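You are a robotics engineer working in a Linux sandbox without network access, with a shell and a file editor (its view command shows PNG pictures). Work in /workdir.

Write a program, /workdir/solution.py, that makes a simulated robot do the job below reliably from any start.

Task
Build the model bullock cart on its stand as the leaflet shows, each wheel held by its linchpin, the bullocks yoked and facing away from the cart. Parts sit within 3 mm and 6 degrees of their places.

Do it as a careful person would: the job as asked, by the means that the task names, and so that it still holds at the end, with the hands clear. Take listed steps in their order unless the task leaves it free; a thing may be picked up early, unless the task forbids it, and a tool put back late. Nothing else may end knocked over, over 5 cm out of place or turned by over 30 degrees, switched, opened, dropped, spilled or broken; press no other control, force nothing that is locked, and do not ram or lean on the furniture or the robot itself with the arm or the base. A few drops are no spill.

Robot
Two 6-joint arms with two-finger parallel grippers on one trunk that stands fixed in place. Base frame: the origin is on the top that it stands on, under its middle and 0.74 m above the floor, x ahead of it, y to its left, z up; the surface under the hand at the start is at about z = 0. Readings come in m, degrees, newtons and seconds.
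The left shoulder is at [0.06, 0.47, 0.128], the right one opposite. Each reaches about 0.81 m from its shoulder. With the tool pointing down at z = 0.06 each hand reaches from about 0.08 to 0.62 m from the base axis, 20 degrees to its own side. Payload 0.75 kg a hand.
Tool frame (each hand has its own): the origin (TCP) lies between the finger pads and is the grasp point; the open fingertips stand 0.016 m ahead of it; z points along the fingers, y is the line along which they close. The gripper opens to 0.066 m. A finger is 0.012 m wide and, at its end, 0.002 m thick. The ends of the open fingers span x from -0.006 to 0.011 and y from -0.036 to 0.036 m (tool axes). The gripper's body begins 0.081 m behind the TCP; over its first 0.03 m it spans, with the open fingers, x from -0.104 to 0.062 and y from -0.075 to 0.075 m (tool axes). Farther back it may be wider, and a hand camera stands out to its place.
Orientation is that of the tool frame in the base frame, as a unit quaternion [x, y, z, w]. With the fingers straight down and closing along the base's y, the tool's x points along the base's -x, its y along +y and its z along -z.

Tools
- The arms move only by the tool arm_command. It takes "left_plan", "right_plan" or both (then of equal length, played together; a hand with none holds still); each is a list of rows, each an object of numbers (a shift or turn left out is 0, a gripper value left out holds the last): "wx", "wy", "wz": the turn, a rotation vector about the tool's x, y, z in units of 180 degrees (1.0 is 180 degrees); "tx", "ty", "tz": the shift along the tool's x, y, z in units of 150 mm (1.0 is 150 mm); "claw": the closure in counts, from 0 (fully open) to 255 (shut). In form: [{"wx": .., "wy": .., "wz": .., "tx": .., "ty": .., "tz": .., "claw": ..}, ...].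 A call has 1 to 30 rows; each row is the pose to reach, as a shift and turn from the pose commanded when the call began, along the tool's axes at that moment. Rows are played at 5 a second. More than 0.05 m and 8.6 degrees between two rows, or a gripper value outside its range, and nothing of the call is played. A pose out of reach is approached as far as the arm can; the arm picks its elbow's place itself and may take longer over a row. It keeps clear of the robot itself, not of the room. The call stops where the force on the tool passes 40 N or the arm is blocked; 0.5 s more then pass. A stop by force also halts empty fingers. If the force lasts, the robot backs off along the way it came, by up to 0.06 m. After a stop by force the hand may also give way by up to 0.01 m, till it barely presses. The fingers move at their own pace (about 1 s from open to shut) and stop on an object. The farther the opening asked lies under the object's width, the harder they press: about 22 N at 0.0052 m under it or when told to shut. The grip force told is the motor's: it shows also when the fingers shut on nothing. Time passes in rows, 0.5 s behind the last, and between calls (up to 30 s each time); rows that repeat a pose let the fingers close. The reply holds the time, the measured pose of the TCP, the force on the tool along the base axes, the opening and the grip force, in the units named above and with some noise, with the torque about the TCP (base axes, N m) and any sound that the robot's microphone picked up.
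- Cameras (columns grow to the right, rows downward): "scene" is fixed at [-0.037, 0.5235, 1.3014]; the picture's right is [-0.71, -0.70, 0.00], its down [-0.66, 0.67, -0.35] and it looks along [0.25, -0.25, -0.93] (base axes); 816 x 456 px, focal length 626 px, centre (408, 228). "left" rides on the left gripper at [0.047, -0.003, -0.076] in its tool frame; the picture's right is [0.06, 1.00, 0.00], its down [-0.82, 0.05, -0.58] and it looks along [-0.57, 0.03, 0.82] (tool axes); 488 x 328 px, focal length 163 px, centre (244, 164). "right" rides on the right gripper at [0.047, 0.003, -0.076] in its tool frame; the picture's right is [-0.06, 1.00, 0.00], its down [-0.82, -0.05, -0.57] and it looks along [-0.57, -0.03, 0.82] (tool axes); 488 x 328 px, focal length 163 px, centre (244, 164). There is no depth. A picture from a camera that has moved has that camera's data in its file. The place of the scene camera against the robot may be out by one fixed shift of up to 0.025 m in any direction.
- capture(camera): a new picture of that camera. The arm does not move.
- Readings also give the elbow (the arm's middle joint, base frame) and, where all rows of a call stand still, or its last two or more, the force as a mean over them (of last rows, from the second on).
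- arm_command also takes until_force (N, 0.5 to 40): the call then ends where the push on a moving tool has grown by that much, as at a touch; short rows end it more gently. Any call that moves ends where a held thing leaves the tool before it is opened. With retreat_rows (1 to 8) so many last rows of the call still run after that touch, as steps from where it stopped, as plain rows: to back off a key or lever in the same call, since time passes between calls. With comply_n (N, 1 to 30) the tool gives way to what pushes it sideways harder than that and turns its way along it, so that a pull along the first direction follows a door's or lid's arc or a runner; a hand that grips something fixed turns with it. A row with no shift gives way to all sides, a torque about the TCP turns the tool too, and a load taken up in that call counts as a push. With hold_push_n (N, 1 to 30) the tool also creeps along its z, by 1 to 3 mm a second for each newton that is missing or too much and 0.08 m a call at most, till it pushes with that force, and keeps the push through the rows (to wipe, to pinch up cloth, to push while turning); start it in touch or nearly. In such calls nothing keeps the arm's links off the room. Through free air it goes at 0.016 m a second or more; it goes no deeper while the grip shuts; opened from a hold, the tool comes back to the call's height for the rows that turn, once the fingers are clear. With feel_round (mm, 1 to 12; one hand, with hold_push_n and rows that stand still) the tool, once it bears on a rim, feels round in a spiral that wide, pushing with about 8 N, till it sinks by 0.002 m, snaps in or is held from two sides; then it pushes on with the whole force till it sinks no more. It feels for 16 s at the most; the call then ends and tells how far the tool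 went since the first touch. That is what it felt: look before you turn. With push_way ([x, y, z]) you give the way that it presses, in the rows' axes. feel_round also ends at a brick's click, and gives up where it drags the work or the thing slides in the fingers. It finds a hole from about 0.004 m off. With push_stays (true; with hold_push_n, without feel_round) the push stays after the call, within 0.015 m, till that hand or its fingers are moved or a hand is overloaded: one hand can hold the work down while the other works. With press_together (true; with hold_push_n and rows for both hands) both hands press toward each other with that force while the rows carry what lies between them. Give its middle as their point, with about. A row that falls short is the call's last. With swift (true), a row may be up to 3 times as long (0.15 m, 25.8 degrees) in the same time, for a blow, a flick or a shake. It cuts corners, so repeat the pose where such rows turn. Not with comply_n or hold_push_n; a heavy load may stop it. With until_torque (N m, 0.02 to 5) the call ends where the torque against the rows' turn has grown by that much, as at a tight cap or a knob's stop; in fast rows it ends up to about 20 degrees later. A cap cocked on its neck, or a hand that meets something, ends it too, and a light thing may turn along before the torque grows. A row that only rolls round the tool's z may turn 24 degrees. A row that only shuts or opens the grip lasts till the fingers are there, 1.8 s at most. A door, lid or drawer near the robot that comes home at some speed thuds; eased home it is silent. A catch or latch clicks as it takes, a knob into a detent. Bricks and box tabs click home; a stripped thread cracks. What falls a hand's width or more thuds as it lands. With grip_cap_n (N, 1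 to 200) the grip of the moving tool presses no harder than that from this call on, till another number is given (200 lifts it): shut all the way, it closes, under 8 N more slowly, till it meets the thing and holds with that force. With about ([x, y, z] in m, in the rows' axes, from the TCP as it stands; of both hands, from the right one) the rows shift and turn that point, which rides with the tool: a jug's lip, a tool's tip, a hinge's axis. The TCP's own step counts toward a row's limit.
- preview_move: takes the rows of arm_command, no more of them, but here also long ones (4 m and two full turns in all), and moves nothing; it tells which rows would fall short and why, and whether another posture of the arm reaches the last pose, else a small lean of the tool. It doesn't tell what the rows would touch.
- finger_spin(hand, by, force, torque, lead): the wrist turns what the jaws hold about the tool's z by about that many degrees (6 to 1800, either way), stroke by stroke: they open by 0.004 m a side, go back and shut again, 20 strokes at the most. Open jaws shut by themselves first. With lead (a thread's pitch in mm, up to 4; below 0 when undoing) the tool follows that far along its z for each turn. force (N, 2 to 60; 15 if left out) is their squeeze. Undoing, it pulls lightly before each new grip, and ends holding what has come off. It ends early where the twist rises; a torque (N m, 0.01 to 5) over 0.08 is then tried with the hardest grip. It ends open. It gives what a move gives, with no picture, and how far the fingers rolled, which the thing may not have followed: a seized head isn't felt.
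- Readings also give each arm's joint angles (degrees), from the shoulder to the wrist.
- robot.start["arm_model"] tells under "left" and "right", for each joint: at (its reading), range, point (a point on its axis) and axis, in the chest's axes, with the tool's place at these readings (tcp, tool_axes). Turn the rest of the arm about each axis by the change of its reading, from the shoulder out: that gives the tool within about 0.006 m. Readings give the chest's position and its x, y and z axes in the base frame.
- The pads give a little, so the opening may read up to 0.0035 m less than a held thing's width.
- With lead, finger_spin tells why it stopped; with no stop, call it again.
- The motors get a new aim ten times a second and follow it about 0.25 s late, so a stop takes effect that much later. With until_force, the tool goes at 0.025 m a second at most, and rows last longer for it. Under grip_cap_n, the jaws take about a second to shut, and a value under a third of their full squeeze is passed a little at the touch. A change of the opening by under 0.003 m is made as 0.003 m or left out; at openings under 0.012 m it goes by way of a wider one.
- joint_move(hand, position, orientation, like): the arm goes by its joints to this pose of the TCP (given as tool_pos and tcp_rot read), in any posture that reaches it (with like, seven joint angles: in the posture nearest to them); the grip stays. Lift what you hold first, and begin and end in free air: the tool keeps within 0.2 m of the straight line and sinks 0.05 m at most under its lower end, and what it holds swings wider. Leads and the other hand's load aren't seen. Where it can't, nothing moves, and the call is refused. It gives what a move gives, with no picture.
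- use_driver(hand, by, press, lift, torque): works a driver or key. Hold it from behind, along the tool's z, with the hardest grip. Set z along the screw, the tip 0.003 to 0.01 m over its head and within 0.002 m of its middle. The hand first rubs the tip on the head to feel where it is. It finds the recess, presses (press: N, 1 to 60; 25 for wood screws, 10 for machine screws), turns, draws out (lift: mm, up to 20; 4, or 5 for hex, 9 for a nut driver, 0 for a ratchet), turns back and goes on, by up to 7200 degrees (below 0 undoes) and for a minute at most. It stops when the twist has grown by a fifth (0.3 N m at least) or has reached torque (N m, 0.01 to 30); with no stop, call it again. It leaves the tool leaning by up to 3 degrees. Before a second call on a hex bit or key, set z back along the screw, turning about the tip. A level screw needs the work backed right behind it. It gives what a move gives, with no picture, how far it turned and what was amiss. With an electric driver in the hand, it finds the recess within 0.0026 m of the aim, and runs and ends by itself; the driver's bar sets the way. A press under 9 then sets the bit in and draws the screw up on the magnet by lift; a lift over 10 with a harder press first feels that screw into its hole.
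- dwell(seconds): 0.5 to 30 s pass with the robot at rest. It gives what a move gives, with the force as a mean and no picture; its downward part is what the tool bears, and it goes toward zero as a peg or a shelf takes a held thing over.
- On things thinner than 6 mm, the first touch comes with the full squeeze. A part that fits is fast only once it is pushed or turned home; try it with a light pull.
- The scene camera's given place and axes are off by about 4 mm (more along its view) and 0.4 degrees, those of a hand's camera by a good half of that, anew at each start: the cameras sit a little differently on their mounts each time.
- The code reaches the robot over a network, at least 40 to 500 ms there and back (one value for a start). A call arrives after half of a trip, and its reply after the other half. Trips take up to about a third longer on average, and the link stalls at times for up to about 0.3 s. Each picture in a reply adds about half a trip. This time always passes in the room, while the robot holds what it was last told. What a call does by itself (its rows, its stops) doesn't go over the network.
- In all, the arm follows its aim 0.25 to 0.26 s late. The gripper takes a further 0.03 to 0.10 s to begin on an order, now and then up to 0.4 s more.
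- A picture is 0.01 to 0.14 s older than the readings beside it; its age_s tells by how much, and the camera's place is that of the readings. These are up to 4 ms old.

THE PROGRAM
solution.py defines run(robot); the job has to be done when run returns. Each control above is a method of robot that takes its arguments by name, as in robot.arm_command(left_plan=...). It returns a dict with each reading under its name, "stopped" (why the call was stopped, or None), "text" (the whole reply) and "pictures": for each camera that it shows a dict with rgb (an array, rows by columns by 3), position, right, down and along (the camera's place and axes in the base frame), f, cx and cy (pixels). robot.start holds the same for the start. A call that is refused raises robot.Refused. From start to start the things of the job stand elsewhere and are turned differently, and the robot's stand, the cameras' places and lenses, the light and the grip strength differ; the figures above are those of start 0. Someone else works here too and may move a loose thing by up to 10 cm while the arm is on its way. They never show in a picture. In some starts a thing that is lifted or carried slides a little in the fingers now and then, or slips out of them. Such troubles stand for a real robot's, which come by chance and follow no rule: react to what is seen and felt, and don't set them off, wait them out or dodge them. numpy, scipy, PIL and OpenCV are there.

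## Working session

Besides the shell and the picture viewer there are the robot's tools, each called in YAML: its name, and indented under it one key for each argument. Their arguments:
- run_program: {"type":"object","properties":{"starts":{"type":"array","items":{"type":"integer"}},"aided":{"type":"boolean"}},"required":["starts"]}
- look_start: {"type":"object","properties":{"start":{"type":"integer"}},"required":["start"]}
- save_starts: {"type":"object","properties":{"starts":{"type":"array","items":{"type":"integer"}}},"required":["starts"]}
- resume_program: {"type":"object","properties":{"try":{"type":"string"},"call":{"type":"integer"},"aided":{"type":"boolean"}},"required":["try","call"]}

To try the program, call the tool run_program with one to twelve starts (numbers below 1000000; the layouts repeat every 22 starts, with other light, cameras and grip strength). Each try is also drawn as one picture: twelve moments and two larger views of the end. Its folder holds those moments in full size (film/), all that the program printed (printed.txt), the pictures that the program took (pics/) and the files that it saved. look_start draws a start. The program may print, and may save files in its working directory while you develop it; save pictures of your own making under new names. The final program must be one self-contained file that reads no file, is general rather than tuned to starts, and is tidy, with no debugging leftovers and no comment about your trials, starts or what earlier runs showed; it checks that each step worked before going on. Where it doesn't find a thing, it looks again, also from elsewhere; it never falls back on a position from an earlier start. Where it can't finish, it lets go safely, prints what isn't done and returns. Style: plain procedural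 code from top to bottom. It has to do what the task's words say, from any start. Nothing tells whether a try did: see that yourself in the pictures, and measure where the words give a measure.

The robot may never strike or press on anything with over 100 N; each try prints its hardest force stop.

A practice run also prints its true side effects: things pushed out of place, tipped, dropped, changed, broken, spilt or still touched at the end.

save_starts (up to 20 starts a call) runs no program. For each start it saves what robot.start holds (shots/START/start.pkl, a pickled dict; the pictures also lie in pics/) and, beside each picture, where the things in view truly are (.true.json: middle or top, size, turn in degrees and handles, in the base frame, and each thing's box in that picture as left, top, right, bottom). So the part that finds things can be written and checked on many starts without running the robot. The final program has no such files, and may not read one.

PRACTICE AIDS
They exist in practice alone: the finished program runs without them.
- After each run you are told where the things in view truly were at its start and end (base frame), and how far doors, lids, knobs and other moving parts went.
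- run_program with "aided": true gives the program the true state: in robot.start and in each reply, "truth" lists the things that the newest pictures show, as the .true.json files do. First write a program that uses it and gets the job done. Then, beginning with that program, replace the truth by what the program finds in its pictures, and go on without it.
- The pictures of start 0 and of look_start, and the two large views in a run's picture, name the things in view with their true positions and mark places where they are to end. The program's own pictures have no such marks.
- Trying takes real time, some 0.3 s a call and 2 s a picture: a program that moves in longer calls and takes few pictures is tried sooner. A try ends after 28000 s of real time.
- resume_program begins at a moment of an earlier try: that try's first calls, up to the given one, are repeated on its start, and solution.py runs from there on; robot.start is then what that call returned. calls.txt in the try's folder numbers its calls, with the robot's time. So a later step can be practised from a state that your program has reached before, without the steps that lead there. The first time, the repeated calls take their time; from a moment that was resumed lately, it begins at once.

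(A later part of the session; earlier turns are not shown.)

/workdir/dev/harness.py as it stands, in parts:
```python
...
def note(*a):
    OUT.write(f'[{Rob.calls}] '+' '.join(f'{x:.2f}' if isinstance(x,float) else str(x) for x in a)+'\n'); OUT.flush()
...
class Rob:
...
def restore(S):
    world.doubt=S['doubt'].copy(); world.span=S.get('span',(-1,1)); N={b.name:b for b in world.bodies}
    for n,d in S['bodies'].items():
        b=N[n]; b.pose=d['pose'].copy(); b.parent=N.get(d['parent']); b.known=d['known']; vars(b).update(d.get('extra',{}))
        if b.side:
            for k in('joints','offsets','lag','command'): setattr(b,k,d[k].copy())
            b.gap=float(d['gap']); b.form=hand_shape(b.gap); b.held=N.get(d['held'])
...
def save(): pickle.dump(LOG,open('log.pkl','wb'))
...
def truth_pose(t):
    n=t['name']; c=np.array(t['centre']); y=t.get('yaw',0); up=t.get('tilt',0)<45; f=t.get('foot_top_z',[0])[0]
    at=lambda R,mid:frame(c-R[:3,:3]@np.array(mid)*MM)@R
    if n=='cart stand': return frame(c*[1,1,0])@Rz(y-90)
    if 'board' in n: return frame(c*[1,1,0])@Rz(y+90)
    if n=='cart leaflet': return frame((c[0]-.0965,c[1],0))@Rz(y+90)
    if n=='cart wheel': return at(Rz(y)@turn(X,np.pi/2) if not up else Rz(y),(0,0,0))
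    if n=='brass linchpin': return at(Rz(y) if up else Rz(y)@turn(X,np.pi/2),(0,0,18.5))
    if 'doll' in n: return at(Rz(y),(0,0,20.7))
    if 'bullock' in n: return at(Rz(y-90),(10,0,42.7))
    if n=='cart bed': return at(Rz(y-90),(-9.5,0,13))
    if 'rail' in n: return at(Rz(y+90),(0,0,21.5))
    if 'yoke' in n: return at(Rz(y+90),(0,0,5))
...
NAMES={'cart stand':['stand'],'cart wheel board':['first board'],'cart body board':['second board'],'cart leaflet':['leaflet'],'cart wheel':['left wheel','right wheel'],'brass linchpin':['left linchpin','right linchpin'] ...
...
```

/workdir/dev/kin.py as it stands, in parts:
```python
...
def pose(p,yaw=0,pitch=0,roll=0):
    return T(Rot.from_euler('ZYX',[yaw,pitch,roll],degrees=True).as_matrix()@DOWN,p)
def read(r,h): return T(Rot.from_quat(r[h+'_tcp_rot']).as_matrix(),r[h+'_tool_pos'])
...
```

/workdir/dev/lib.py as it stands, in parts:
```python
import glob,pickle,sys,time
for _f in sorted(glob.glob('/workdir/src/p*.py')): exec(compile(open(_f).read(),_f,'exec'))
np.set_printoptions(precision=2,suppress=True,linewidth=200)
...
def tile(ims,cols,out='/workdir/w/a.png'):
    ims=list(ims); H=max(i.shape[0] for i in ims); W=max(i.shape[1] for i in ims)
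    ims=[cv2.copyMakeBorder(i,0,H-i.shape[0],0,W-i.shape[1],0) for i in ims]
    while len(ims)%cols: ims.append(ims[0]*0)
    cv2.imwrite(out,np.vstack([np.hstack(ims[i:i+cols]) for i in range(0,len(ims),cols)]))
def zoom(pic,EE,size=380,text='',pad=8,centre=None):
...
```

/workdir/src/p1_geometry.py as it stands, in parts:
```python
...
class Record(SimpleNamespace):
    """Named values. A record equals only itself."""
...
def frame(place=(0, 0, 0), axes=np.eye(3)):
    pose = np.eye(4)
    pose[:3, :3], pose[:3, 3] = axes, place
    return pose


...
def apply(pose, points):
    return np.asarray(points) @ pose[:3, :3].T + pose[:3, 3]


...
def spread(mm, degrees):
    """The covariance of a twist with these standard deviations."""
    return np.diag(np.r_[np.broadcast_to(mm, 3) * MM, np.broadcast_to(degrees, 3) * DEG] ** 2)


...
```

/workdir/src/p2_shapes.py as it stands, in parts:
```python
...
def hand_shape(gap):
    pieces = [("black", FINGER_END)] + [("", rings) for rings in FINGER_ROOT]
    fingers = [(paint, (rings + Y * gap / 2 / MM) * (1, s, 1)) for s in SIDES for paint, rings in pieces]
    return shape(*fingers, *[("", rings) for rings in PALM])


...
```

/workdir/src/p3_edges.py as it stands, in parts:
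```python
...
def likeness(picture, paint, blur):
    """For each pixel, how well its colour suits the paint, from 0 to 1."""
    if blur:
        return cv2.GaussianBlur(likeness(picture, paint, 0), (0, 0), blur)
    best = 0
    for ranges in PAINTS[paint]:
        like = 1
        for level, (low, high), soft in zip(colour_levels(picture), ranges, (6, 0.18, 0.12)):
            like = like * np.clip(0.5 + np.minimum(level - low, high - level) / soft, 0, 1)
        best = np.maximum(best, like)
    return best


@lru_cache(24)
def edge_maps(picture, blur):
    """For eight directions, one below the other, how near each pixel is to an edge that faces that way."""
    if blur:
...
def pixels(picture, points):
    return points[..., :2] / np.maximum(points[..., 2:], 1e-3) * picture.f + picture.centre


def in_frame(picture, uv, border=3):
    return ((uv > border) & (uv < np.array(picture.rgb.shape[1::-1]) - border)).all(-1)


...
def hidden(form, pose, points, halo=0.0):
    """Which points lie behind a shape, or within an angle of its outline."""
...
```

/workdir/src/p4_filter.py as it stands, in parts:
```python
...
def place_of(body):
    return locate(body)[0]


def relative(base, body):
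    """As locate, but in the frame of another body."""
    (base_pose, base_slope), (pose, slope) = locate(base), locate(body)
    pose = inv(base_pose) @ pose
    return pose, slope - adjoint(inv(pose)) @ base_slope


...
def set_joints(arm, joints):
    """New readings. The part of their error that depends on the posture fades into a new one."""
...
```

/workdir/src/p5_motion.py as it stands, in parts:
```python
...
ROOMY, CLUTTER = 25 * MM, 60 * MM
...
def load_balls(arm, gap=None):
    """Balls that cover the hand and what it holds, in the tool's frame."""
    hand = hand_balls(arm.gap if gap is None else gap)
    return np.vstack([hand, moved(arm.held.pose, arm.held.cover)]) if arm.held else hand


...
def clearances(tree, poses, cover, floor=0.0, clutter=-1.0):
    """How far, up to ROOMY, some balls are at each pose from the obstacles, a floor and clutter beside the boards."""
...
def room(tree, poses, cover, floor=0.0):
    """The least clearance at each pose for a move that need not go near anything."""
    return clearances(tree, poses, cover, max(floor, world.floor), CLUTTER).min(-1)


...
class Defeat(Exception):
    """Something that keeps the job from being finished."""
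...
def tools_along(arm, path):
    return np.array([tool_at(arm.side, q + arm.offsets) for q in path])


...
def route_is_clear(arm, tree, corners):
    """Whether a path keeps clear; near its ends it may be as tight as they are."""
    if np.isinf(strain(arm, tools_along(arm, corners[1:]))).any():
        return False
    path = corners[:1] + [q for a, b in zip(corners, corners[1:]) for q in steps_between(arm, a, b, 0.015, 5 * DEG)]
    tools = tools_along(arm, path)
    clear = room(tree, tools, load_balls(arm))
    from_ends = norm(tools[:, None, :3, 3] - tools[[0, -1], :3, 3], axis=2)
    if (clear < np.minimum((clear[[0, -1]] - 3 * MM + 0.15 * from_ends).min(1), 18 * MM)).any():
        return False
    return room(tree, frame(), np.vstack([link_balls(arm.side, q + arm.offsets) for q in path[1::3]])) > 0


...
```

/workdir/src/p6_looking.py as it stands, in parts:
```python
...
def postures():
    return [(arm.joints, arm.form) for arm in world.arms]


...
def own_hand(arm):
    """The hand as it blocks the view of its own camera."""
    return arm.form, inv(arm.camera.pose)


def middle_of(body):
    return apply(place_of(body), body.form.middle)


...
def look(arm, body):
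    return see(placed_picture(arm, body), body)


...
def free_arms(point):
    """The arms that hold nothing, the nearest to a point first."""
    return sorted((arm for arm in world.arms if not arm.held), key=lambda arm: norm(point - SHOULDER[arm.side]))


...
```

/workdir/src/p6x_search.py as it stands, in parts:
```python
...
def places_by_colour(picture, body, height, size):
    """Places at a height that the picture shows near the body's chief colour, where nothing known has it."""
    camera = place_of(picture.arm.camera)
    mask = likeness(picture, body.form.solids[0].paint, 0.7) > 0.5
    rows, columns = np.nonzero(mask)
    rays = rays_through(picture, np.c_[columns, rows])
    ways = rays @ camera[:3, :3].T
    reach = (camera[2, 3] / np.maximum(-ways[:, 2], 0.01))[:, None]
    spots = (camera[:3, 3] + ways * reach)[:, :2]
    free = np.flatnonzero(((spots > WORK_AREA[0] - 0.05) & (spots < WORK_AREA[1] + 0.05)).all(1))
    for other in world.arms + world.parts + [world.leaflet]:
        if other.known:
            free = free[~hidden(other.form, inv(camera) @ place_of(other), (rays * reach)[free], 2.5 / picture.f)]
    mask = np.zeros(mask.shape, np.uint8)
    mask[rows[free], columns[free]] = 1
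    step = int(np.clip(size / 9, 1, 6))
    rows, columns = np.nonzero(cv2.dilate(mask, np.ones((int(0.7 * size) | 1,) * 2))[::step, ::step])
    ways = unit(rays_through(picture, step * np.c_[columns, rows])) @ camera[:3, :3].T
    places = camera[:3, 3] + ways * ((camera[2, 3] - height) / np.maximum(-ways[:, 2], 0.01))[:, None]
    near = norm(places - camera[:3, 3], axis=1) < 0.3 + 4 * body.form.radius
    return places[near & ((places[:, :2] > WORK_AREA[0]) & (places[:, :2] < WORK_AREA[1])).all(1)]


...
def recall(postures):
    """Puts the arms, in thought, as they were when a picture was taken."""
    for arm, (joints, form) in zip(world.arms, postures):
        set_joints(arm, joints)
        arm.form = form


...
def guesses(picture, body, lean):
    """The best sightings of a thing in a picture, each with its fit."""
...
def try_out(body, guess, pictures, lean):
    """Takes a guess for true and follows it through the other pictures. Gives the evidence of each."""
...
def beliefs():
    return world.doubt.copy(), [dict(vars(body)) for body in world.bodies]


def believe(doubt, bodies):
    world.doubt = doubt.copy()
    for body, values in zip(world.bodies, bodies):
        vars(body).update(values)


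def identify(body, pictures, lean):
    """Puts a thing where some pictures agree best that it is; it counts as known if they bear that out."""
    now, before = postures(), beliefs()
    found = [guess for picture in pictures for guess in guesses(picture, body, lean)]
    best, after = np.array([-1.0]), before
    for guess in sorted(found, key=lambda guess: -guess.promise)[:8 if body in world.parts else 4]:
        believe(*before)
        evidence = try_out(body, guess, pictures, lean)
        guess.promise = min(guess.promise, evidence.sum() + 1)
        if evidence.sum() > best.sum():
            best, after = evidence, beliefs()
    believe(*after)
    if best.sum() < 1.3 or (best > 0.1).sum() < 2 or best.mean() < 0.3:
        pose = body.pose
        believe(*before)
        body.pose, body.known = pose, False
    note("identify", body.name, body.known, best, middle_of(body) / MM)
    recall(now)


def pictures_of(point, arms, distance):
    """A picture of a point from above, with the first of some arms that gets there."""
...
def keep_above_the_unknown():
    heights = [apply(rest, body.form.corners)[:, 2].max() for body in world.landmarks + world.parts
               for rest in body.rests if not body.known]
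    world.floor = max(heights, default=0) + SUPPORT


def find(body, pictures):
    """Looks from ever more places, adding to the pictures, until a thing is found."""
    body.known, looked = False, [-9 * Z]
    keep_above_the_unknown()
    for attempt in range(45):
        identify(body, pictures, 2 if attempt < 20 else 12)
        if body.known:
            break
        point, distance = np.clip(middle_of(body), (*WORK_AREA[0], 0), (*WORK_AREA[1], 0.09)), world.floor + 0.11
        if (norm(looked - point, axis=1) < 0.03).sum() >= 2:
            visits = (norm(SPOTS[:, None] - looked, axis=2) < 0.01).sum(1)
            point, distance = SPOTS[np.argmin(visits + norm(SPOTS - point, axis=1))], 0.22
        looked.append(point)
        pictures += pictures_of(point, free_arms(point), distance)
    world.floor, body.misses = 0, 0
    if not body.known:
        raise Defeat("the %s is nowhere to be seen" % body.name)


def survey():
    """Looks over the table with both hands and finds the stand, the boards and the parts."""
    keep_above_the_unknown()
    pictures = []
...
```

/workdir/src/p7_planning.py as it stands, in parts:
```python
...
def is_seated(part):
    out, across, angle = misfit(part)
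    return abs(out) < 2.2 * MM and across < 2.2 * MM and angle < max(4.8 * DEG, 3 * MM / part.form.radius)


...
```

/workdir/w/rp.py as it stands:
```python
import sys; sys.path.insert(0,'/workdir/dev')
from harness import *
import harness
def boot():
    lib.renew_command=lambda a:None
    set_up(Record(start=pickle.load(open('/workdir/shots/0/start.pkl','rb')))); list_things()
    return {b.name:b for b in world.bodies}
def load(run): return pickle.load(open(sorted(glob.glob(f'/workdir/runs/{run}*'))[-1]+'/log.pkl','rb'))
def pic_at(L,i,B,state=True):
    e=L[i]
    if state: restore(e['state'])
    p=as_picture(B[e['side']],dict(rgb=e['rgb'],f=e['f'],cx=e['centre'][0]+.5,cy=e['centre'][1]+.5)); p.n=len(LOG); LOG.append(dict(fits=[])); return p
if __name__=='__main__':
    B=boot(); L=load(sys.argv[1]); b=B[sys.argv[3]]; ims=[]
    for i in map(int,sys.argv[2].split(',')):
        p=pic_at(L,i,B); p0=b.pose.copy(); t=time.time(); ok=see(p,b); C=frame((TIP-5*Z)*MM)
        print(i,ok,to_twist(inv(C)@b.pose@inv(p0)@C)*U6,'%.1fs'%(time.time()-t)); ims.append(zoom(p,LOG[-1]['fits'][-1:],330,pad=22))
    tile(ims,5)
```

View /workdir/w/a.png

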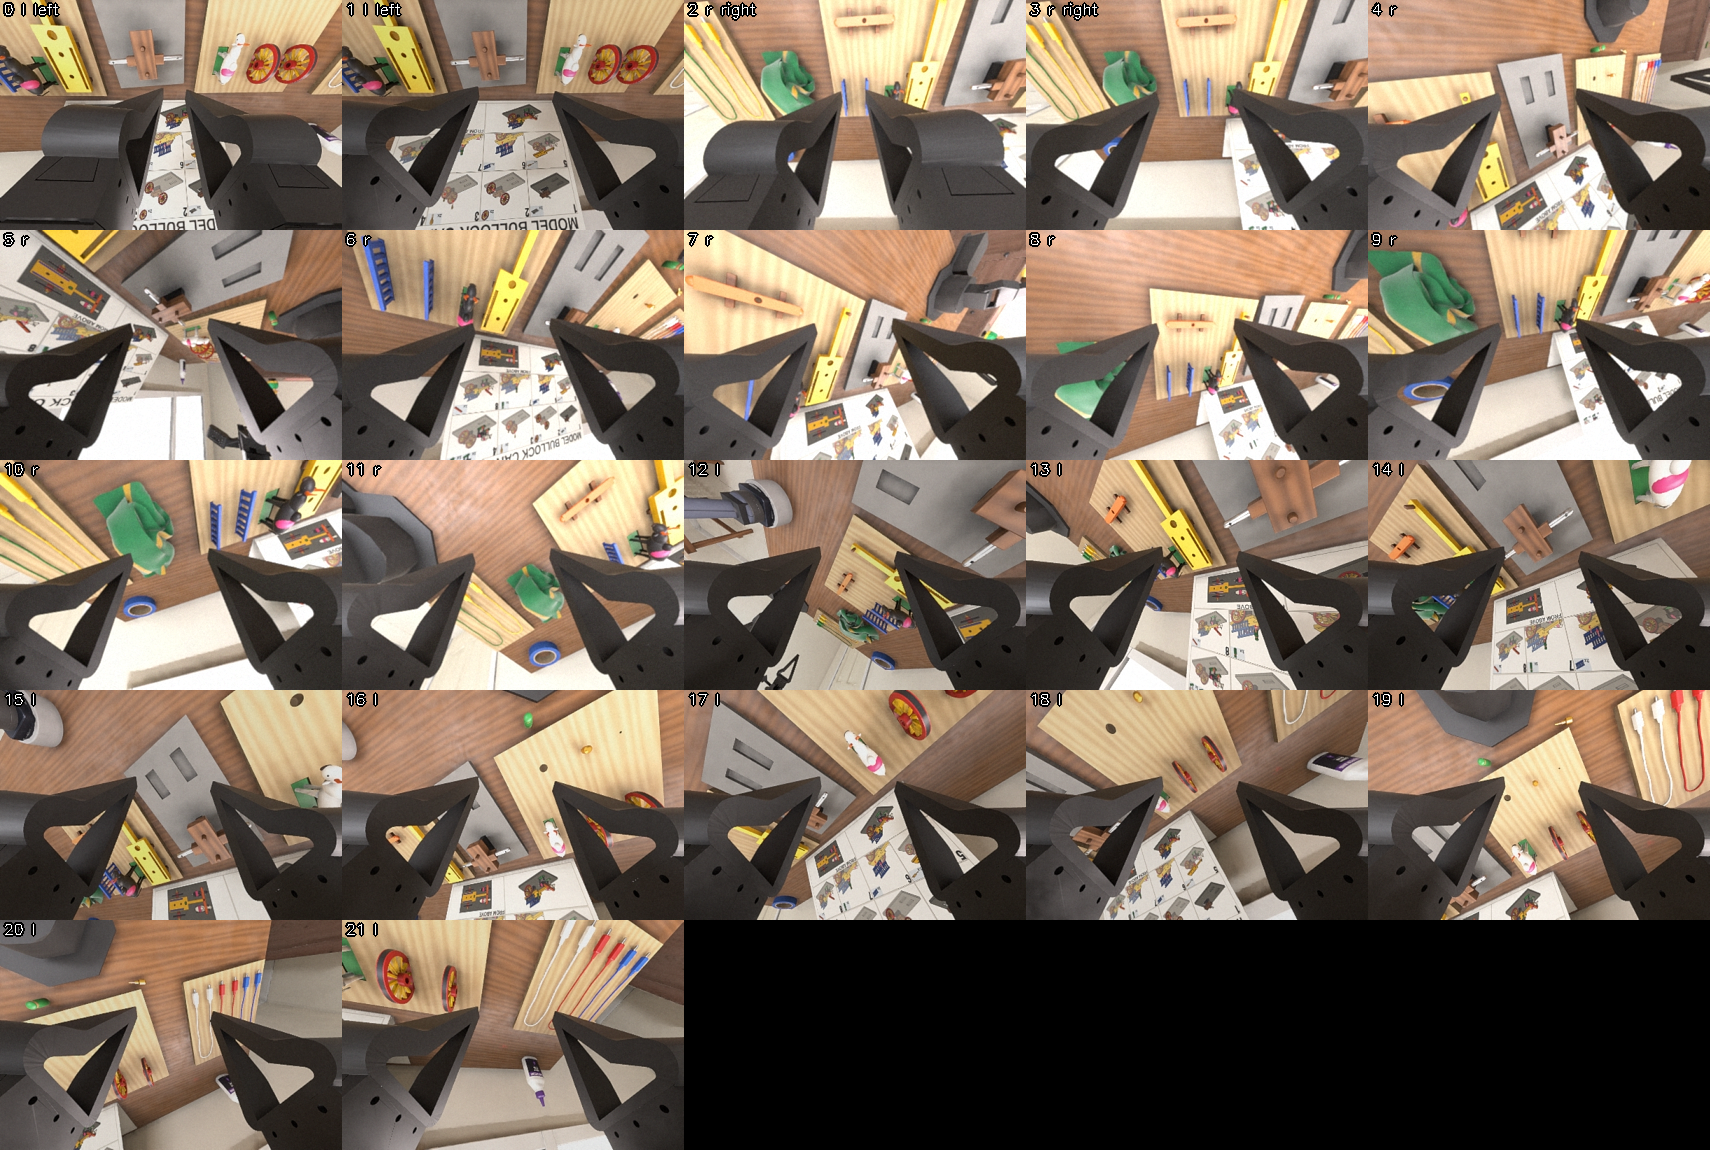

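```bash
cd /workdir; export OMP_NUM_THREADS=1; cat > w/z1.py <<'E'
import sys; sys.path.insert(0,'/workdir/w')
from rp import *
ims=[]
for run in sys.argv[1:]:
    B=boot(); L=load(run); TR=[]
    for e in L[:22]:
        for t in e['truth'] or []:
            if t['name']=='brass linchpin' and not any(norm(np.array(t['centre'])-u['centre'])<.012 for u in TR): TR.append(t)
    cp=sorted(glob.glob(f'/workdir/runs/{run}*/cp50.pkl'))
    S=L[min(23,len(L)-1)]['state']
    for t in TR:
        n=0
        for i in range(len(L)):
            restore(S)
            for a in world.arms: d=L[i]['state']['bodies'][a.name]; set_joints(a,d['joints']); a.gap=float(d['gap']); a.form=hand_shape(a.gap)
            p=pic_at(L,i,B,False); c=apply(inv(place_of(p.arm.camera)),t['centre'])
            uv=pixels(p,c)
            if c[2]>0 and norm(c)<.33 and in_frame(p,uv,8) and not hidden(*own_hand(p.arm),c[None])[0] and n<5:
                n+=1; E=Record(uv=uv[None]); a=zoom(p,[],170,f'{run[9:]}:{i} {norm(c)*1e3:.0f}',pad=24,centre=[E])
                q=Record(rgb=np.repeat(likeness(p,'brass',0)[...,None]*255,3,2)); ims+=[a,zoom(q,[],170,'',pad=24,centre=[E])]
tile(ims,10)
E
python3 w/z1.py 021_start0 021_start4 021_start10
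```

```text
(no output)
```

View /workdir/w/a.png

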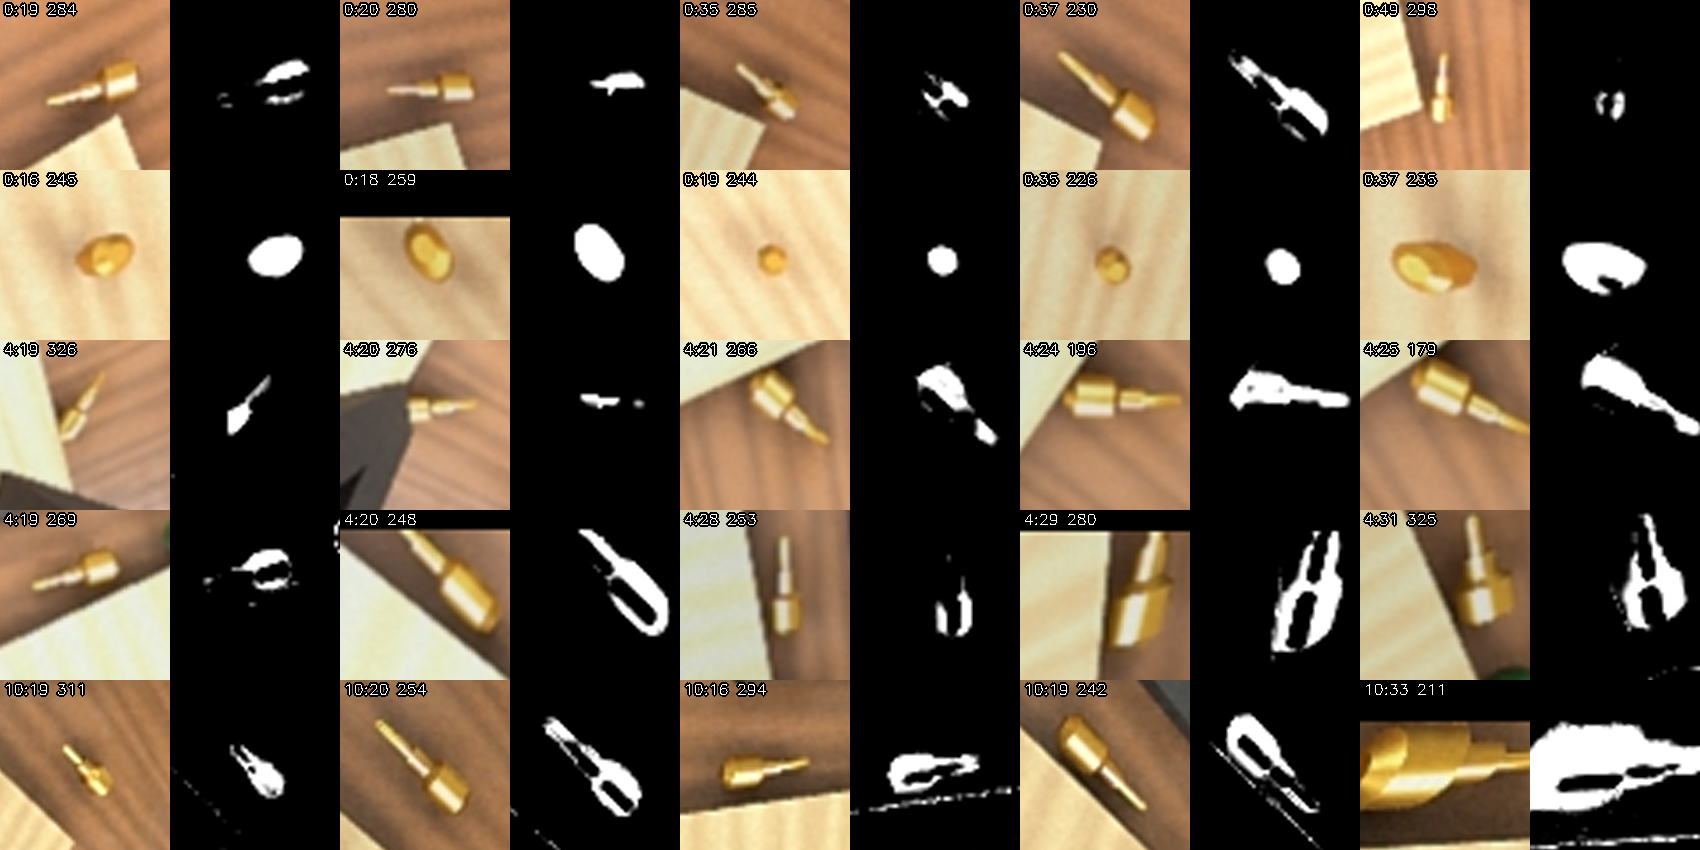

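```bash
cd /workdir; ls runs | grep -E "^(017|018|019|020|021)" | tr '\n' ' '; cat w/bb.sh; cat w/dd.sh; sed -n 1,60p w/bench.py 2>/dev/null | head -80; du -sh runs; df -h /workdir | tail -1
```

```text
017_start0 018_start0 018_start1 018_start2 019_start10 019_start12 019_start15 019_start3 019_start4 019_start5 019_start6 019_start7 020_start4 021_start0 021_start10 021_start4 export OMP_NUM_THREADS=1 OPENBLAS_NUM_THREADS=1; cd /workdir
python3 w/bench.py 1 0 $@ > w/o0.txt & python3 w/bench.py 3 1 $@ > w/o1.txt; wait; echo "$@" $(sed 's/.*TOTAL//' w/o0.txt w/o1.txt)
export OMP_NUM_THREADS=1; cd /workdir; rm -f w/ims_*.pkl
python3 w/d1.py 019_start3 019_start4 019_start5 019_start6 > w/o0.txt 2>&1 & python3 w/d1.py 019_start7 019_start10 019_start12 019_start15 > w/o1.txt 2>&1; wait; cat w/o0.txt w/o1.txt
python3 -c "
import sys; sys.path.insert(0,'dev')
from lib import *
tile(sum([pickle.load(open(f,'rb')) for f in sorted(glob.glob('w/ims_*.pkl'))],[])[:45],9)"
import sys; sys.path.insert(0,'/workdir/w')
from rp import *
harness.note=lambda *a:None
[setattr(lib,a.split('=')[0],eval(a.split('=')[1])) for a in sys.argv[3:]]
B=boot(); C=pickle.load(open('/workdir/w/bench.pkl','rb'))[int(sys.argv[2])::2]; rng=np.random.default_rng(1); R={}; size=float(sys.argv[1]); ims=[]
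for c in C:
    b=B[c['name']]; p=pic_at([c['e']],0,B); cam=p.arm.camera
    E=outline(p,b.form,c['pose'],blockers_in(p,b))
    ref=fine_fit(p,b.form,c['pose'],c['pose'],spread(1,1),blockers_in(p,b)); ref=ref.merit if ref else 0
    b.pose=b.pose@inv(relative(cam,b)[0])@c['pose']@from_twist(rng.multivariate_normal(np.zeros(6),likely_shift(b)*size**2+spread(.2,.1)))
    disturb(b,min(size,1)*.8+.1); t=time.time(); ok=see(p,b); t=time.time()-t
    E2=outline(p,b.form,relative(cam,b)[0],[]); k=cKDTree(np.c_[E2.uv,E2.normal*4]).query(np.c_[E.uv,E.normal*4])[1]; d=E2.uv[k]-E.uv; err=np.percentile(np.maximum(abs((d*E2.normal[k]).sum(1)),norm(d,axis=1)-1.5)[E.weight==1],90) if (E.weight==1).any() else 0; F=LOG[-1]['fits']
    R.setdefault(c['name'].split()[-1],[]).append((bool(ok) and err<1,bool(ok) and err>1.5,not ok,t,float(F[-1].text.split(' m')[-1][:4]) if F else 0,0)); R[c['name'].split()[-1]][-1]=R[c['name'].split()[-1]][-1][:5]+(bool(ok) and err>1.5 and R[c['name'].split()[-1]][-1][4]<ref-.04,)
    if ok and err>1.5 and len(ims)<20 and sum(x[1] for x in R[c['name'].split()[-1]])<5: ims.append(zoom(p,F[-1:],300,c['tag'][2:].replace('_start','.')+' r%.2f'%ref+F[-1].text[F[-1].text.rindex(' m'):],pad=14))
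print(sys.argv[1:],' | '.join(f'{k} {len(v)}: ok{np.sum(v,0)[0]:.0f} bad{np.sum(v,0)[1]:.0f} lost{np.sum(v,0)[2]:.0f} m{np.median(v,0)[4]:.2f}' for k,v in sorted(R.items())), 'TOTAL',np.sum(sum(R.values(),[]),0)[[0,1,2,3,5]])
if ims: tile(ims,5,f'/workdir/w/a{sys.argv[2]}.png')
1.4G	runs
/dev/vda        252G  3.4G   78G   5% /
```

```bash
cd /workdir; export OMP_NUM_THREADS=1; python3 - <<'E'
import pickle,numpy as np
L=pickle.load(open('runs/021_start10/log.pkl','rb')) if 0 else None
import sys; sys.path.insert(0,'w')
from rp import *
L=load('021_start10')
for i,e in enumerate(L):
    for t in e['truth'] or []:
        if t['name']=='white toy bullock': print(i,e['call'],e['side'][0],t['centre'],t.get('tilt'))
E
sed -n 50,100p runs/021_start10/calls.txt | cut -c1-150
```

```text
0 4 l [0.394, 0.37, 0.047] 0
1 6 l [0.394, 0.37, 0.047] 0
2 8 r [0.394, 0.37, 0.047] 0
3 10 r [0.394, 0.37, 0.047] 0
4 14 r [0.394, 0.37, 0.047] 0
5 16 r [0.394, 0.37, 0.047] 0
6 18 r [0.394, 0.37, 0.047] 0
7 20 r [0.394, 0.37, 0.047] 0
8 22 r [0.394, 0.37, 0.047] 0
9 24 r [0.394, 0.37, 0.047] 0
10 26 r [0.394, 0.37, 0.047] 0
11 28 r [0.394, 0.37, 0.047] 0
12 32 l [0.394, 0.37, 0.047] 0
13 34 l [0.394, 0.37, 0.047] 0
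14 36 l [0.394, 0.37, 0.047] 0
15 38 l [0.394, 0.37, 0.047] 0
16 40 l [0.394, 0.37, 0.047] 0
17 42 l [0.394, 0.37, 0.047] 0
18 44 l [0.394, 0.37, 0.047] 0
19 46 l [0.394, 0.37, 0.047] 0
20 48 l [0.394, 0.37, 0.047] 0
21 50 l [0.394, 0.37, 0.047] 0
22 52 l [0.394, 0.37, 0.047] 0
23 55 l [0.394, 0.37, 0.047] 0
24 57 l [0.394, 0.37, 0.047] 0
25 60 l [0.394, 0.37, 0.047] 0
26 63 l [0.394, 0.37, 0.047] 0
27 65 l [0.383, 0.339, 0.026] 90
28 67 r [0.383, 0.339, 0.026] 90
29 71 l [0.383, 0.339, 0.026] 90
30 74 r [0.383, 0.339, 0.026] 90
31 75 l [0.383, 0.339, 0.026] 90
32 77 r [0.383, 0.339, 0.026] 90
33 78 l [0.383, 0.339, 0.026] 90
34 80 r [0.383, 0.339, 0.026] 90
35 81 l [0.383, 0.339, 0.026] 90
36 83 r [0.383, 0.339, 0.026] 90
37 84 l [0.383, 0.339, 0.026] 90
38 86 r [0.383, 0.339, 0.026] 90
39 87 l [0.383, 0.339, 0.026] 90
40 91 l [0.383, 0.339, 0.026] 90
41 92 r [0.383, 0.339, 0.026] 90
50 57.7 s capture
51 89.8 s arm_command
52 89.9 s capture
53 91.9 s arm_command
54 93.6 s arm_command
55 93.7 s capture
56 96.4 s arm_command
57 96.5 s capture
58 99.9 s arm_command
59 103.4 s arm_command
60 103.5 s capture
61 105.3 s arm_command
62 107.5 s arm_command
63 107.6 s capture
64 111.9 s arm_command
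65 112.0 s capture
66 116.2 s arm_command
67 116.4 s capture
68 120.2 s arm_command
69 121.0 s joint_move
70 126.5 s arm_command
71 126.6 s capture
72 134.7 s arm_command
73 137.0 s arm_command
74 137.1 s capture
75 138.1 s capture
76 141.7 s arm_command
77 141.8 s capture
78 142.4 s capture
79 146.4 s arm_command
80 146.5 s capture
81 147.2 s capture
82 150.3 s arm_command
83 150.5 s capture
84 151.4 s capture
85 154.4 s arm_command
86 154.6 s capture
87 155.6 s capture
88 157.3 s arm_command
89 158.9 s arm_command
90 161.0 s arm_command
91 161.1 s capture
92 161.9 s capture
```

View /workdir/runs/021_start10/film.png

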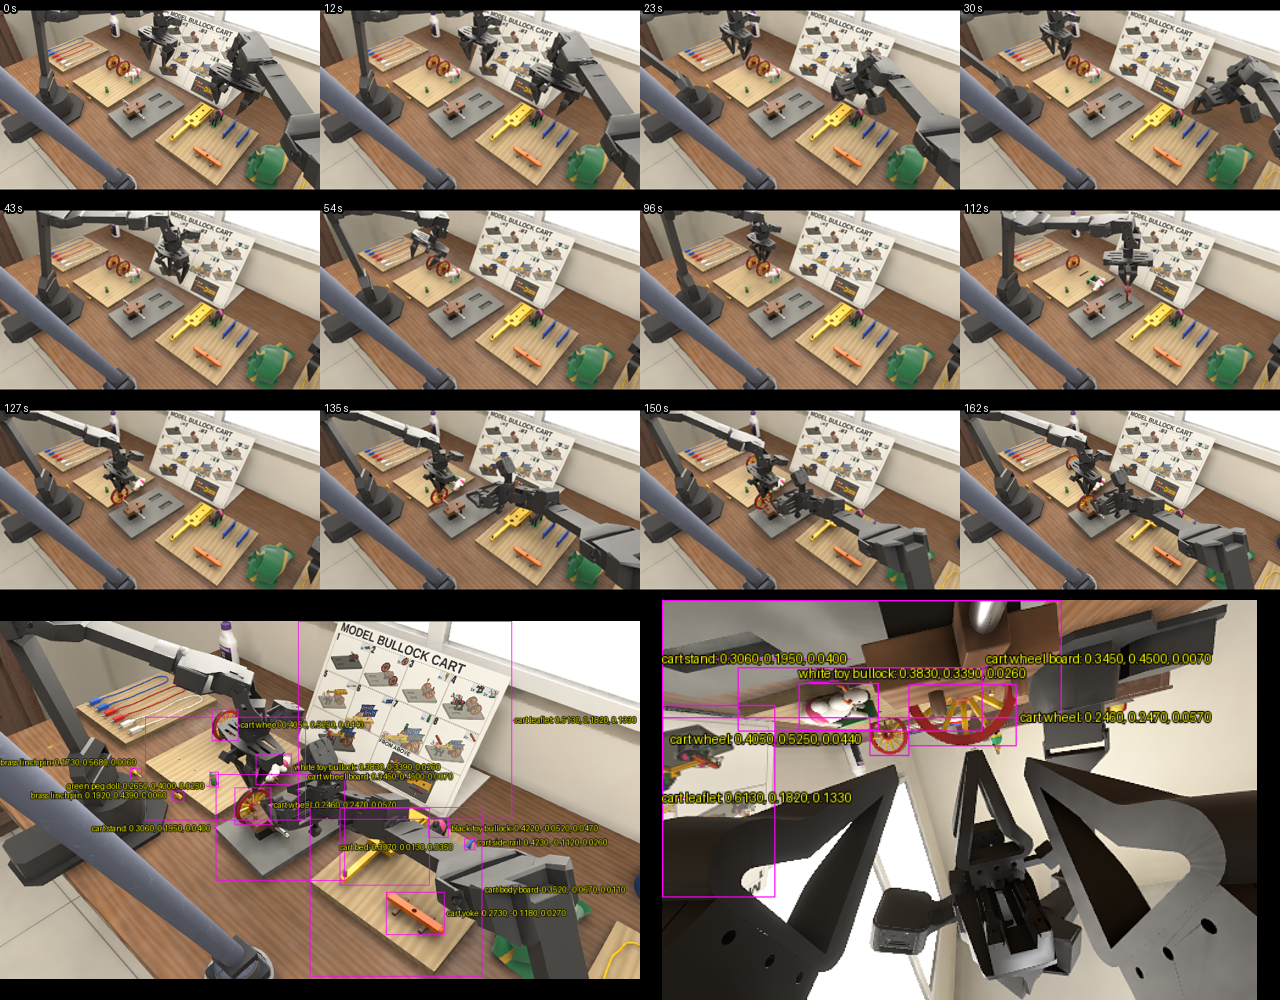

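```bash
cd /workdir; export OMP_NUM_THREADS=1; cp -r src w/src_c3; python3 - <<'E'
import re
def sub(f,a,b,n=1):
    s=open(f).read(); assert s.count(a)>=1,(f,a); open(f,'w').write(s.replace(a,b) if n==0 else s.replace(a,b,n))
sub('src/p3_edges.py','''        best = np.maximum(best, like)
    return best
''','''        best = np.maximum(best, like)
    if paint == "brass":
        # A narrow glint beside brass is brass too.
        glint = cv2.morphologyEx(picture.rgb[..., 1], cv2.MORPH_TOPHAT, np.ones((9, 9)))
        best = np.maximum(best, np.clip(glint / 25 - 0.6, 0, 1) * cv2.dilate(best, np.ones((7, 7))))
    return best
''')
sub('src/p7_planning.py','return abs(out) < 2.2 * MM and across < 2.2 * MM and angle < max(4.8 * DEG, 3 * MM / part.form.radius)','return bool(max(abs(out), across) < 2.2 * MM and angle < max(4.8 * DEG, 3 * MM / part.form.radius))')
sub('src/p5_motion.py','''    tools = tools_along(arm, path)
    clear = room(tree, tools, load_balls(arm))
    from_ends = norm(tools[:, None, :3, 3] - tools[[0, -1], :3, 3], axis=2)
    if (clear < np.minimum((clear[[0, -1]] - 3 * MM + 0.15 * from_ends).min(1), 18 * MM)).any():
        return False
''','''    tools, cover = tools_along(arm, path), load_balls(arm)
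    from_ends = norm(tools[:, None, :3, 3] - tools[[0, -1], :3, 3], axis=2)
    for floors in ((), (world.floor, CLUTTER)):
        clear = clearances(tree, tools, cover, *floors).min(-1)
        if (clear < np.minimum((clear[[0, -1]] - 3 * MM + 0.15 * from_ends).min(1), 18 * MM)).any():
            return False
''')
E
python3 w/z1.py 021_start0 021_start4 021_start10
```

```text
(no output)
```

View /workdir/w/a.png

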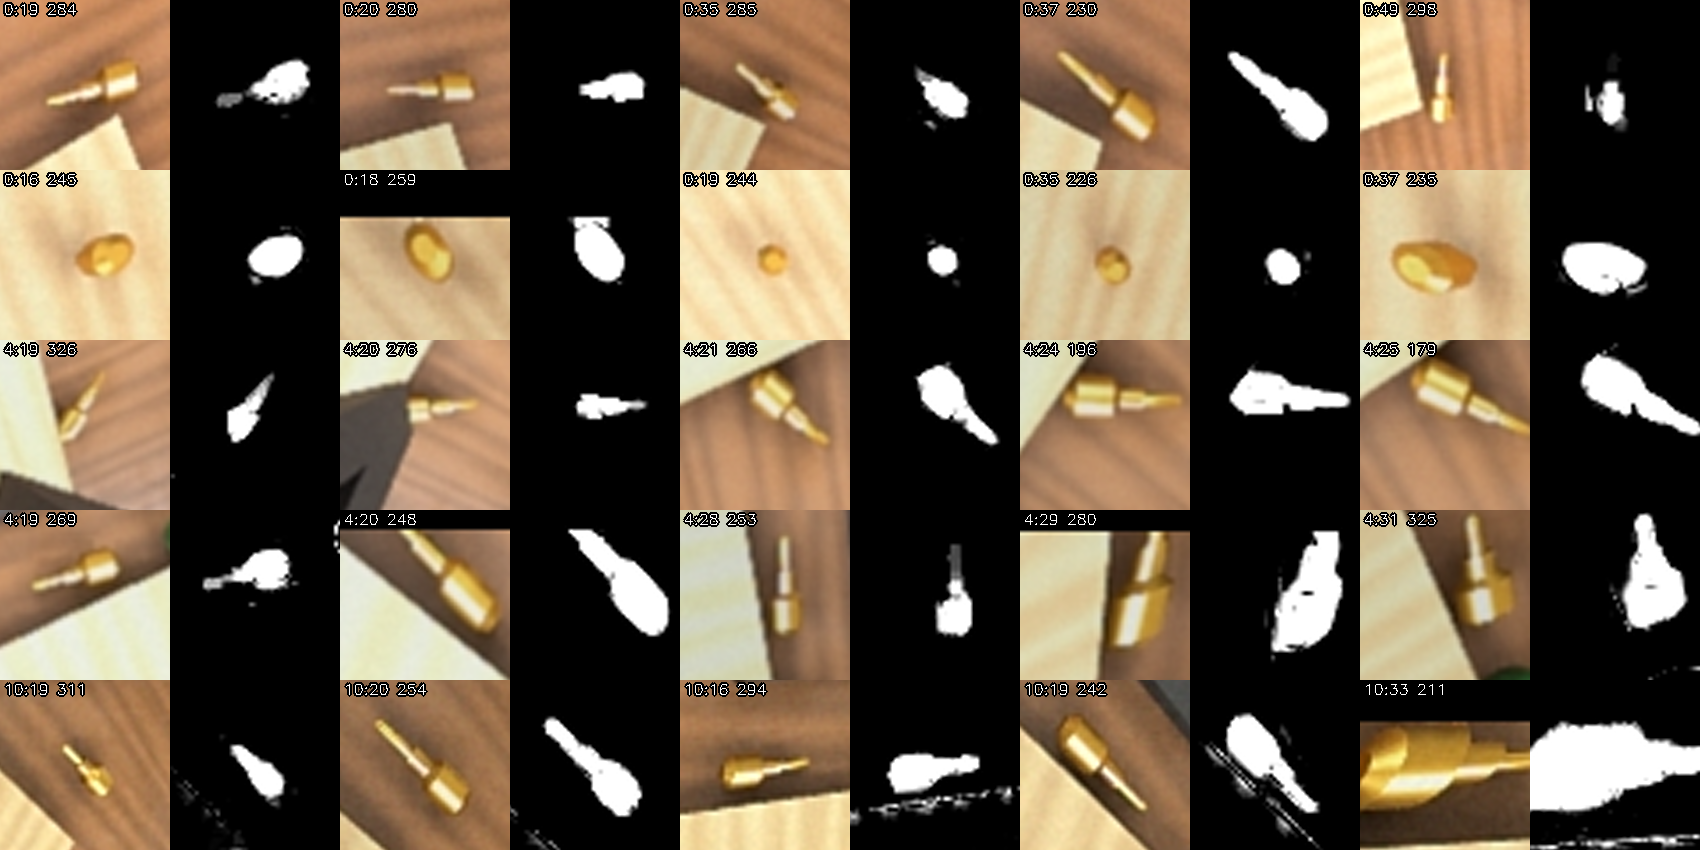

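```bash
cd /workdir; export OMP_NUM_THREADS=1; cat > w/sub.py <<'E'
def sub(f,a,b,n=1):
    f=f if '/' in f else __import__('glob').glob('/workdir/src/'+f+'_*.py')[0]
    s=open(f).read(); assert s.count(a)>=1,(f,a); assert n==0 or s.count(a)==1,('many',f,a); open(f,'w').write(s.replace(a,b))
def fn(f,name,new):
    """replace a top-level function (with decorators kept)"""
    import re
    f=__import__('glob').glob('/workdir/src/'+f+'_*.py')[0]; s=open(f).read()
    m=re.search(r'^def '+name+r'\(.*?(?=\n\n\n|\n\Z|\Z)',s,re.S|re.M); assert m,name
    if new.strip(): s=s[:m.start()]+new.strip('\n')+s[m.end():]
    else: s=s[:m.start()].rstrip('\n')+s[m.end():]
    open(f,'w').write(s)
E
python3 - <<'E'
import sys; sys.path.insert(0,'w')
from sub import *
sub('p6x','''    for other in world.arms + world.parts + [world.leaflet]:
        if other.known:''','''    for other in world.arms + world.things:
        if other.known and (other.form is body.form or other not in world.landmarks):''')
fn('p6x','identify','''
def is_double(body):
    """Whether a thing has been put where another one of its kind is."""
    for other in world.things:
        if other.form is body.form and other.known and other is not body:
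            apart = cKDTree(body.cover[:, :3]).query(apply(relative(body, other)[0], other.cover[:, :3]))[0]
            return (apart < 2.5 * MM + 0.03 * body.form.radius).mean() > 0.3
    return False


def identify(body, pictures, lean):
    """Puts a thing where some pictures bear out that it is. Failing that, gives the places worth a closer look."""
    now, before, trials = postures(), beliefs(), []
    found = [guess for picture in pictures for guess in guesses(picture, body, lean)]
    for guess in sorted(found, key=lambda guess: -guess.promise)[:8 if body in world.parts else 4]:
        believe(*before)
        evidence = try_out(body, guess, pictures, lean) - 9 * is_double(body)
        guess.promise = 0.85 * min(guess.promise, evidence.sum() + 1)
        trials.append(Record(evidence=evidence, place=middle_of(body), beliefs=beliefs()))
    trials.sort(key=lambda trial: -trial.evidence.sum())
    best = np.sort(trials[0].evidence)[::-1] if trials else []
    sure = len(best) > 1 and best[0] > 1 and best[1] > 0.5 and best.mean() > 0.4
    believe(*(trials[0].beliefs if sure else before))
    body.known = sure
    note("identify", body.name, body.known, best, trials[0].place / MM if trials else "")
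    recall(now)
    return [trial.place for trial in trials if trial.evidence.sum() > 0]
''')
fn('p6x','find','''
def find(body, pictures):
    """Looks from ever more places, adding to the pictures, until a thing is found."""
    body.known, looked, last = False, [-9 * Z], np.clip(middle_of(body), (*WORK_AREA[0], 0), (*WORK_AREA[1], 0.05))
    keep_above_the_unknown()
    for attempt in range(60):
        hunches = identify(body, pictures, 2 if attempt < 25 else 12)
        if body.known:
            break
        hunches = [hunch for hunch in hunches if (norm(looked - hunch, axis=1) < 0.02).sum() < 3]
        if hunches and attempt % 4 < 3:
            point, distance = hunches[0], world.floor + 0.1
        else:
            spots = np.vstack([last, SPOTS])
            visits = (norm(spots[:, None] - looked, axis=2) < 1e-6).sum(1)
            point, distance = spots[np.argmin(0.3 * visits + norm(spots - last, axis=1))], 0.2
        looked.append(point)
        pictures += pictures_of(point, free_arms(point), distance)
    world.floor, body.misses = 0, 0
    if not body.known:
        raise Defeat("the %s is nowhere to be seen" % body.name)
''')
E
cat > w/d2.py <<'E'
# offline survey replay: d2.py N run...
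import sys; sys.path.insert(0,'/workdir/w')
from rp import *
def corners_err(b,pose,T):
    cs=b.form.corners[::len(b.form.corners)//8]
    return min([norm(apply(pose@tw,cs)-apply(t,cs),axis=1).max() for tw in b.twins for t in T]+[999e-3])/MM
for run in sys.argv[2:]:
    B=boot(); L=load(run); P=[]; TR={}; N=int(sys.argv[1])
    for e in L[:22]:
        for t in e['truth'] or []:
            if t['name'] in NAMES and not any(norm(np.array(t['centre'])-u['centre'])<.012 for u in TR.setdefault(t['name'],[])) and len(TR[t['name']])<len(NAMES[t['name']]): TR[t['name']].append(t)
    for i in range(min(N,len(L))):
        for a in world.arms: d=L[i]['state']['bodies'][a.name]; set_joints(a,d['joints']); a.gap=float(d['gap']); a.form=hand_shape(a.gap)
        p=pic_at(L,i,B,False); p.i=i
        if i<4: see(p,p.arm,(0,))
        if i not in(0,2): P.append(p)
    out=[]; lib.note=lambda *a:out.append(a)
    for b in world.landmarks+sorted(world.parts,key=lambda b:-b.form.radius):
        T=[truth_pose(t) for k,v in NAMES.items() if b.name in v or 'board' in k and 'board' in b.name for t in TR.get(k,[])]
        t0=time.time(); H=identify(b,P,2); A=truth_pose(TR['cart stand'][0])@inv(place_of(world.stand))
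        if b.name=='second board':
            corners=np.vstack([apply(place_of(body),body.form.corners) for body in world.landmarks]); put(world.leaflet,frame((corners[:,0].max()+0.01,middle_of(world.stand)[1],0)),spread(1,1))
        e=corners_err(b,A@place_of(b),T) if b.known else -1
        if not b.known or e>8 or 'pin' in b.name: print(run[4:],b.name,b.known,'err %.1f'%e,'%.0fs'%(time.time()-t0),out[-1][3],'hunch',[int(min([norm(apply(A,h)-apply(t,b.form.middle)) for t in T]+[9])/MM) for h in H],flush=True)
E
(python3 w/d2.py 22 021_start0 021_start10 > w/o0.txt 2>&1 & python3 w/d2.py 22 021_start4 020_start4 > w/o1.txt 2>&1; wait; cat w/o0.txt w/o1.txt); sh w/bb.sh
```

```text
start0 left linchpin True err 1.4 6s [2.31 2.15 1.73] hunch [1, 1, 1, 1]
start0 right linchpin False err -1.0 6s [0.78 0.18] hunch [1, 778, 772]
start10 left linchpin True err 38.9 11s [2.05 1.2  1.05] hunch [2, 2, 3, 3, 4, 3, 31]
start10 right linchpin True err 3.1 11s [1.26 1.16 0.77] hunch [3, 3, 3]
start4 left linchpin True err 4.6 6s [1.18 1.13 0.84] hunch [3, 4, 4, 3, 2, 863]
start4 right linchpin True err 3.4 6s [1.32 0.71] hunch [3, 2, 863, 859]
start4 stand False err -1.0 2s [0.4] hunch [385]
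start4 first board False err -1.0 1s [] hunch []
start4 second board False err -1.0 1s [] hunch []
start4 bed False err -1.0 1s [] hunch []
start4 white bullock False err -1.0 0s [] hunch []
start4 black bullock False err -1.0 0s [] hunch []
start4 yoke False err -1.0 0s [] hunch []
start4 left rail False err -1.0 0s [] hunch []
start4 right rail False err -1.0 0s [] hunch []
start4 left wheel False err -1.0 0s [] hunch []
start4 right wheel False err -1.0 0s [] hunch []
start4 doll False err -1.0 0s [1.38] hunch [884, 884, 872]
start4 left linchpin False err -1.0 0s [0.81] hunch [832, 832, 835]
start4 right linchpin False err -1.0 0s [0.81] hunch [832, 832, 835]
Traceback (most recent call last):
  File "/workdir/w/bench.py", line 7, in <module>
    b=B[c['name']]; p=pic_at([c['e']],0,B); cam=p.arm.camera
                      ~~~~~~^^^^^^^^^^^^^^
  File "/workdir/w/rp.py", line 11, in pic_at
    if state: restore(e['state'])
              ~~~~~~~^^^^^^^^^^^^
  File "/workdir/dev/harness.py", line 31, in restore
    b=N[n]; b.pose=d['pose'].copy(); b.parent=N.get(d['parent']); b.known=d['known']; vars(b).update(d.get('extra',{}))
      ~^^^
KeyError: 'left board'
Traceback (most recent call last):
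  File "/workdir/w/bench.py", line 7, in <module>
    b=B[c['name']]; p=pic_at([c['e']],0,B); cam=p.arm.camera
                      ~~~~~~^^^^^^^^^^^^^^
  File "/workdir/w/rp.py", line 11, in pic_at
    if state: restore(e['state'])
              ~~~~~~~^^^^^^^^^^^^
  File "/workdir/dev/harness.py", line 31, in restore
    b=N[n]; b.pose=d['pose'].copy(); b.parent=N.get(d['parent']); b.known=d['known']; vars(b).update(d.get('extra',{}))
      ~^^^
KeyError: 'left board'
```

```bash
cd /workdir; export OMP_NUM_THREADS=1; sed -i "s/        b=N\[n\]; b.pose/        b=N[{'left board':'first board','right board':'second board'}.get(n,n)]; b.pose/" dev/harness.py; sh w/bb.sh; cat w/o0.txt; cat solution.py
```

```text
[226. 8. 1. 72.72 1. ] [197. 25. 3. 101.59 12. ]
['1', '0'] bed 31: ok26 bad2 lost0 m0.72 | bullock 35: ok35 bad0 lost0 m0.65 | doll 14: ok12 bad1 lost0 m0.83 | linchpin 18: ok13 bad2 lost1 m0.71 | rail 40: ok38 bad1 lost0 m0.71 | stand 55: ok53 bad2 lost0 m0.79 | wheel 34: ok34 bad0 lost0 m0.69 | yoke 15: ok15 bad0 lost0 m0.75 TOTAL [226.     8.     1.    72.72   1.  ]
import sys; sys.path.insert(0,'/workdir/dev')
from harness import *
def run(robot):
  try: lib.run(Rob(robot))
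  finally: save()
```

```bash
cd /workdir; cat >> dev/harness.py <<'E'
def resume(robot,run,call):
    """continue lib.run from a checkpoint of an earlier try"""
    def set_up_(r):
        keep=lib.renew_command; lib.renew_command=lambda a:None
        _set_up(Record(start=pickle.load(open('/workdir/shots/0/start.pkl','rb')))); lib.renew_command=keep; world.robot=r
    def survey_():
        restore(pickle.load(open(f'/workdir/runs/{run}/cp{call}.pkl','rb'))); Rob.calls=call
    lib.set_up=set_up_; lib.survey=survey_; lib.run(Rob(robot))
_set_up=lib.set_up
E
cat > w/mk.sh <<'E'
# mk.sh            -> dev wrapper; mk.sh run call -> resume wrapper
if [ -n "$1" ]; then X="resume(robot,'$1',$2)"; else X="lib.run(Rob(robot))"; fi
cat > /workdir/solution.py <<F
import sys; sys.path.insert(0,'/workdir/dev')
from harness import *
def run(robot):
  try: $X
  finally: save()
F
E
sh w/mk.sh
```

```text
(no output)
```

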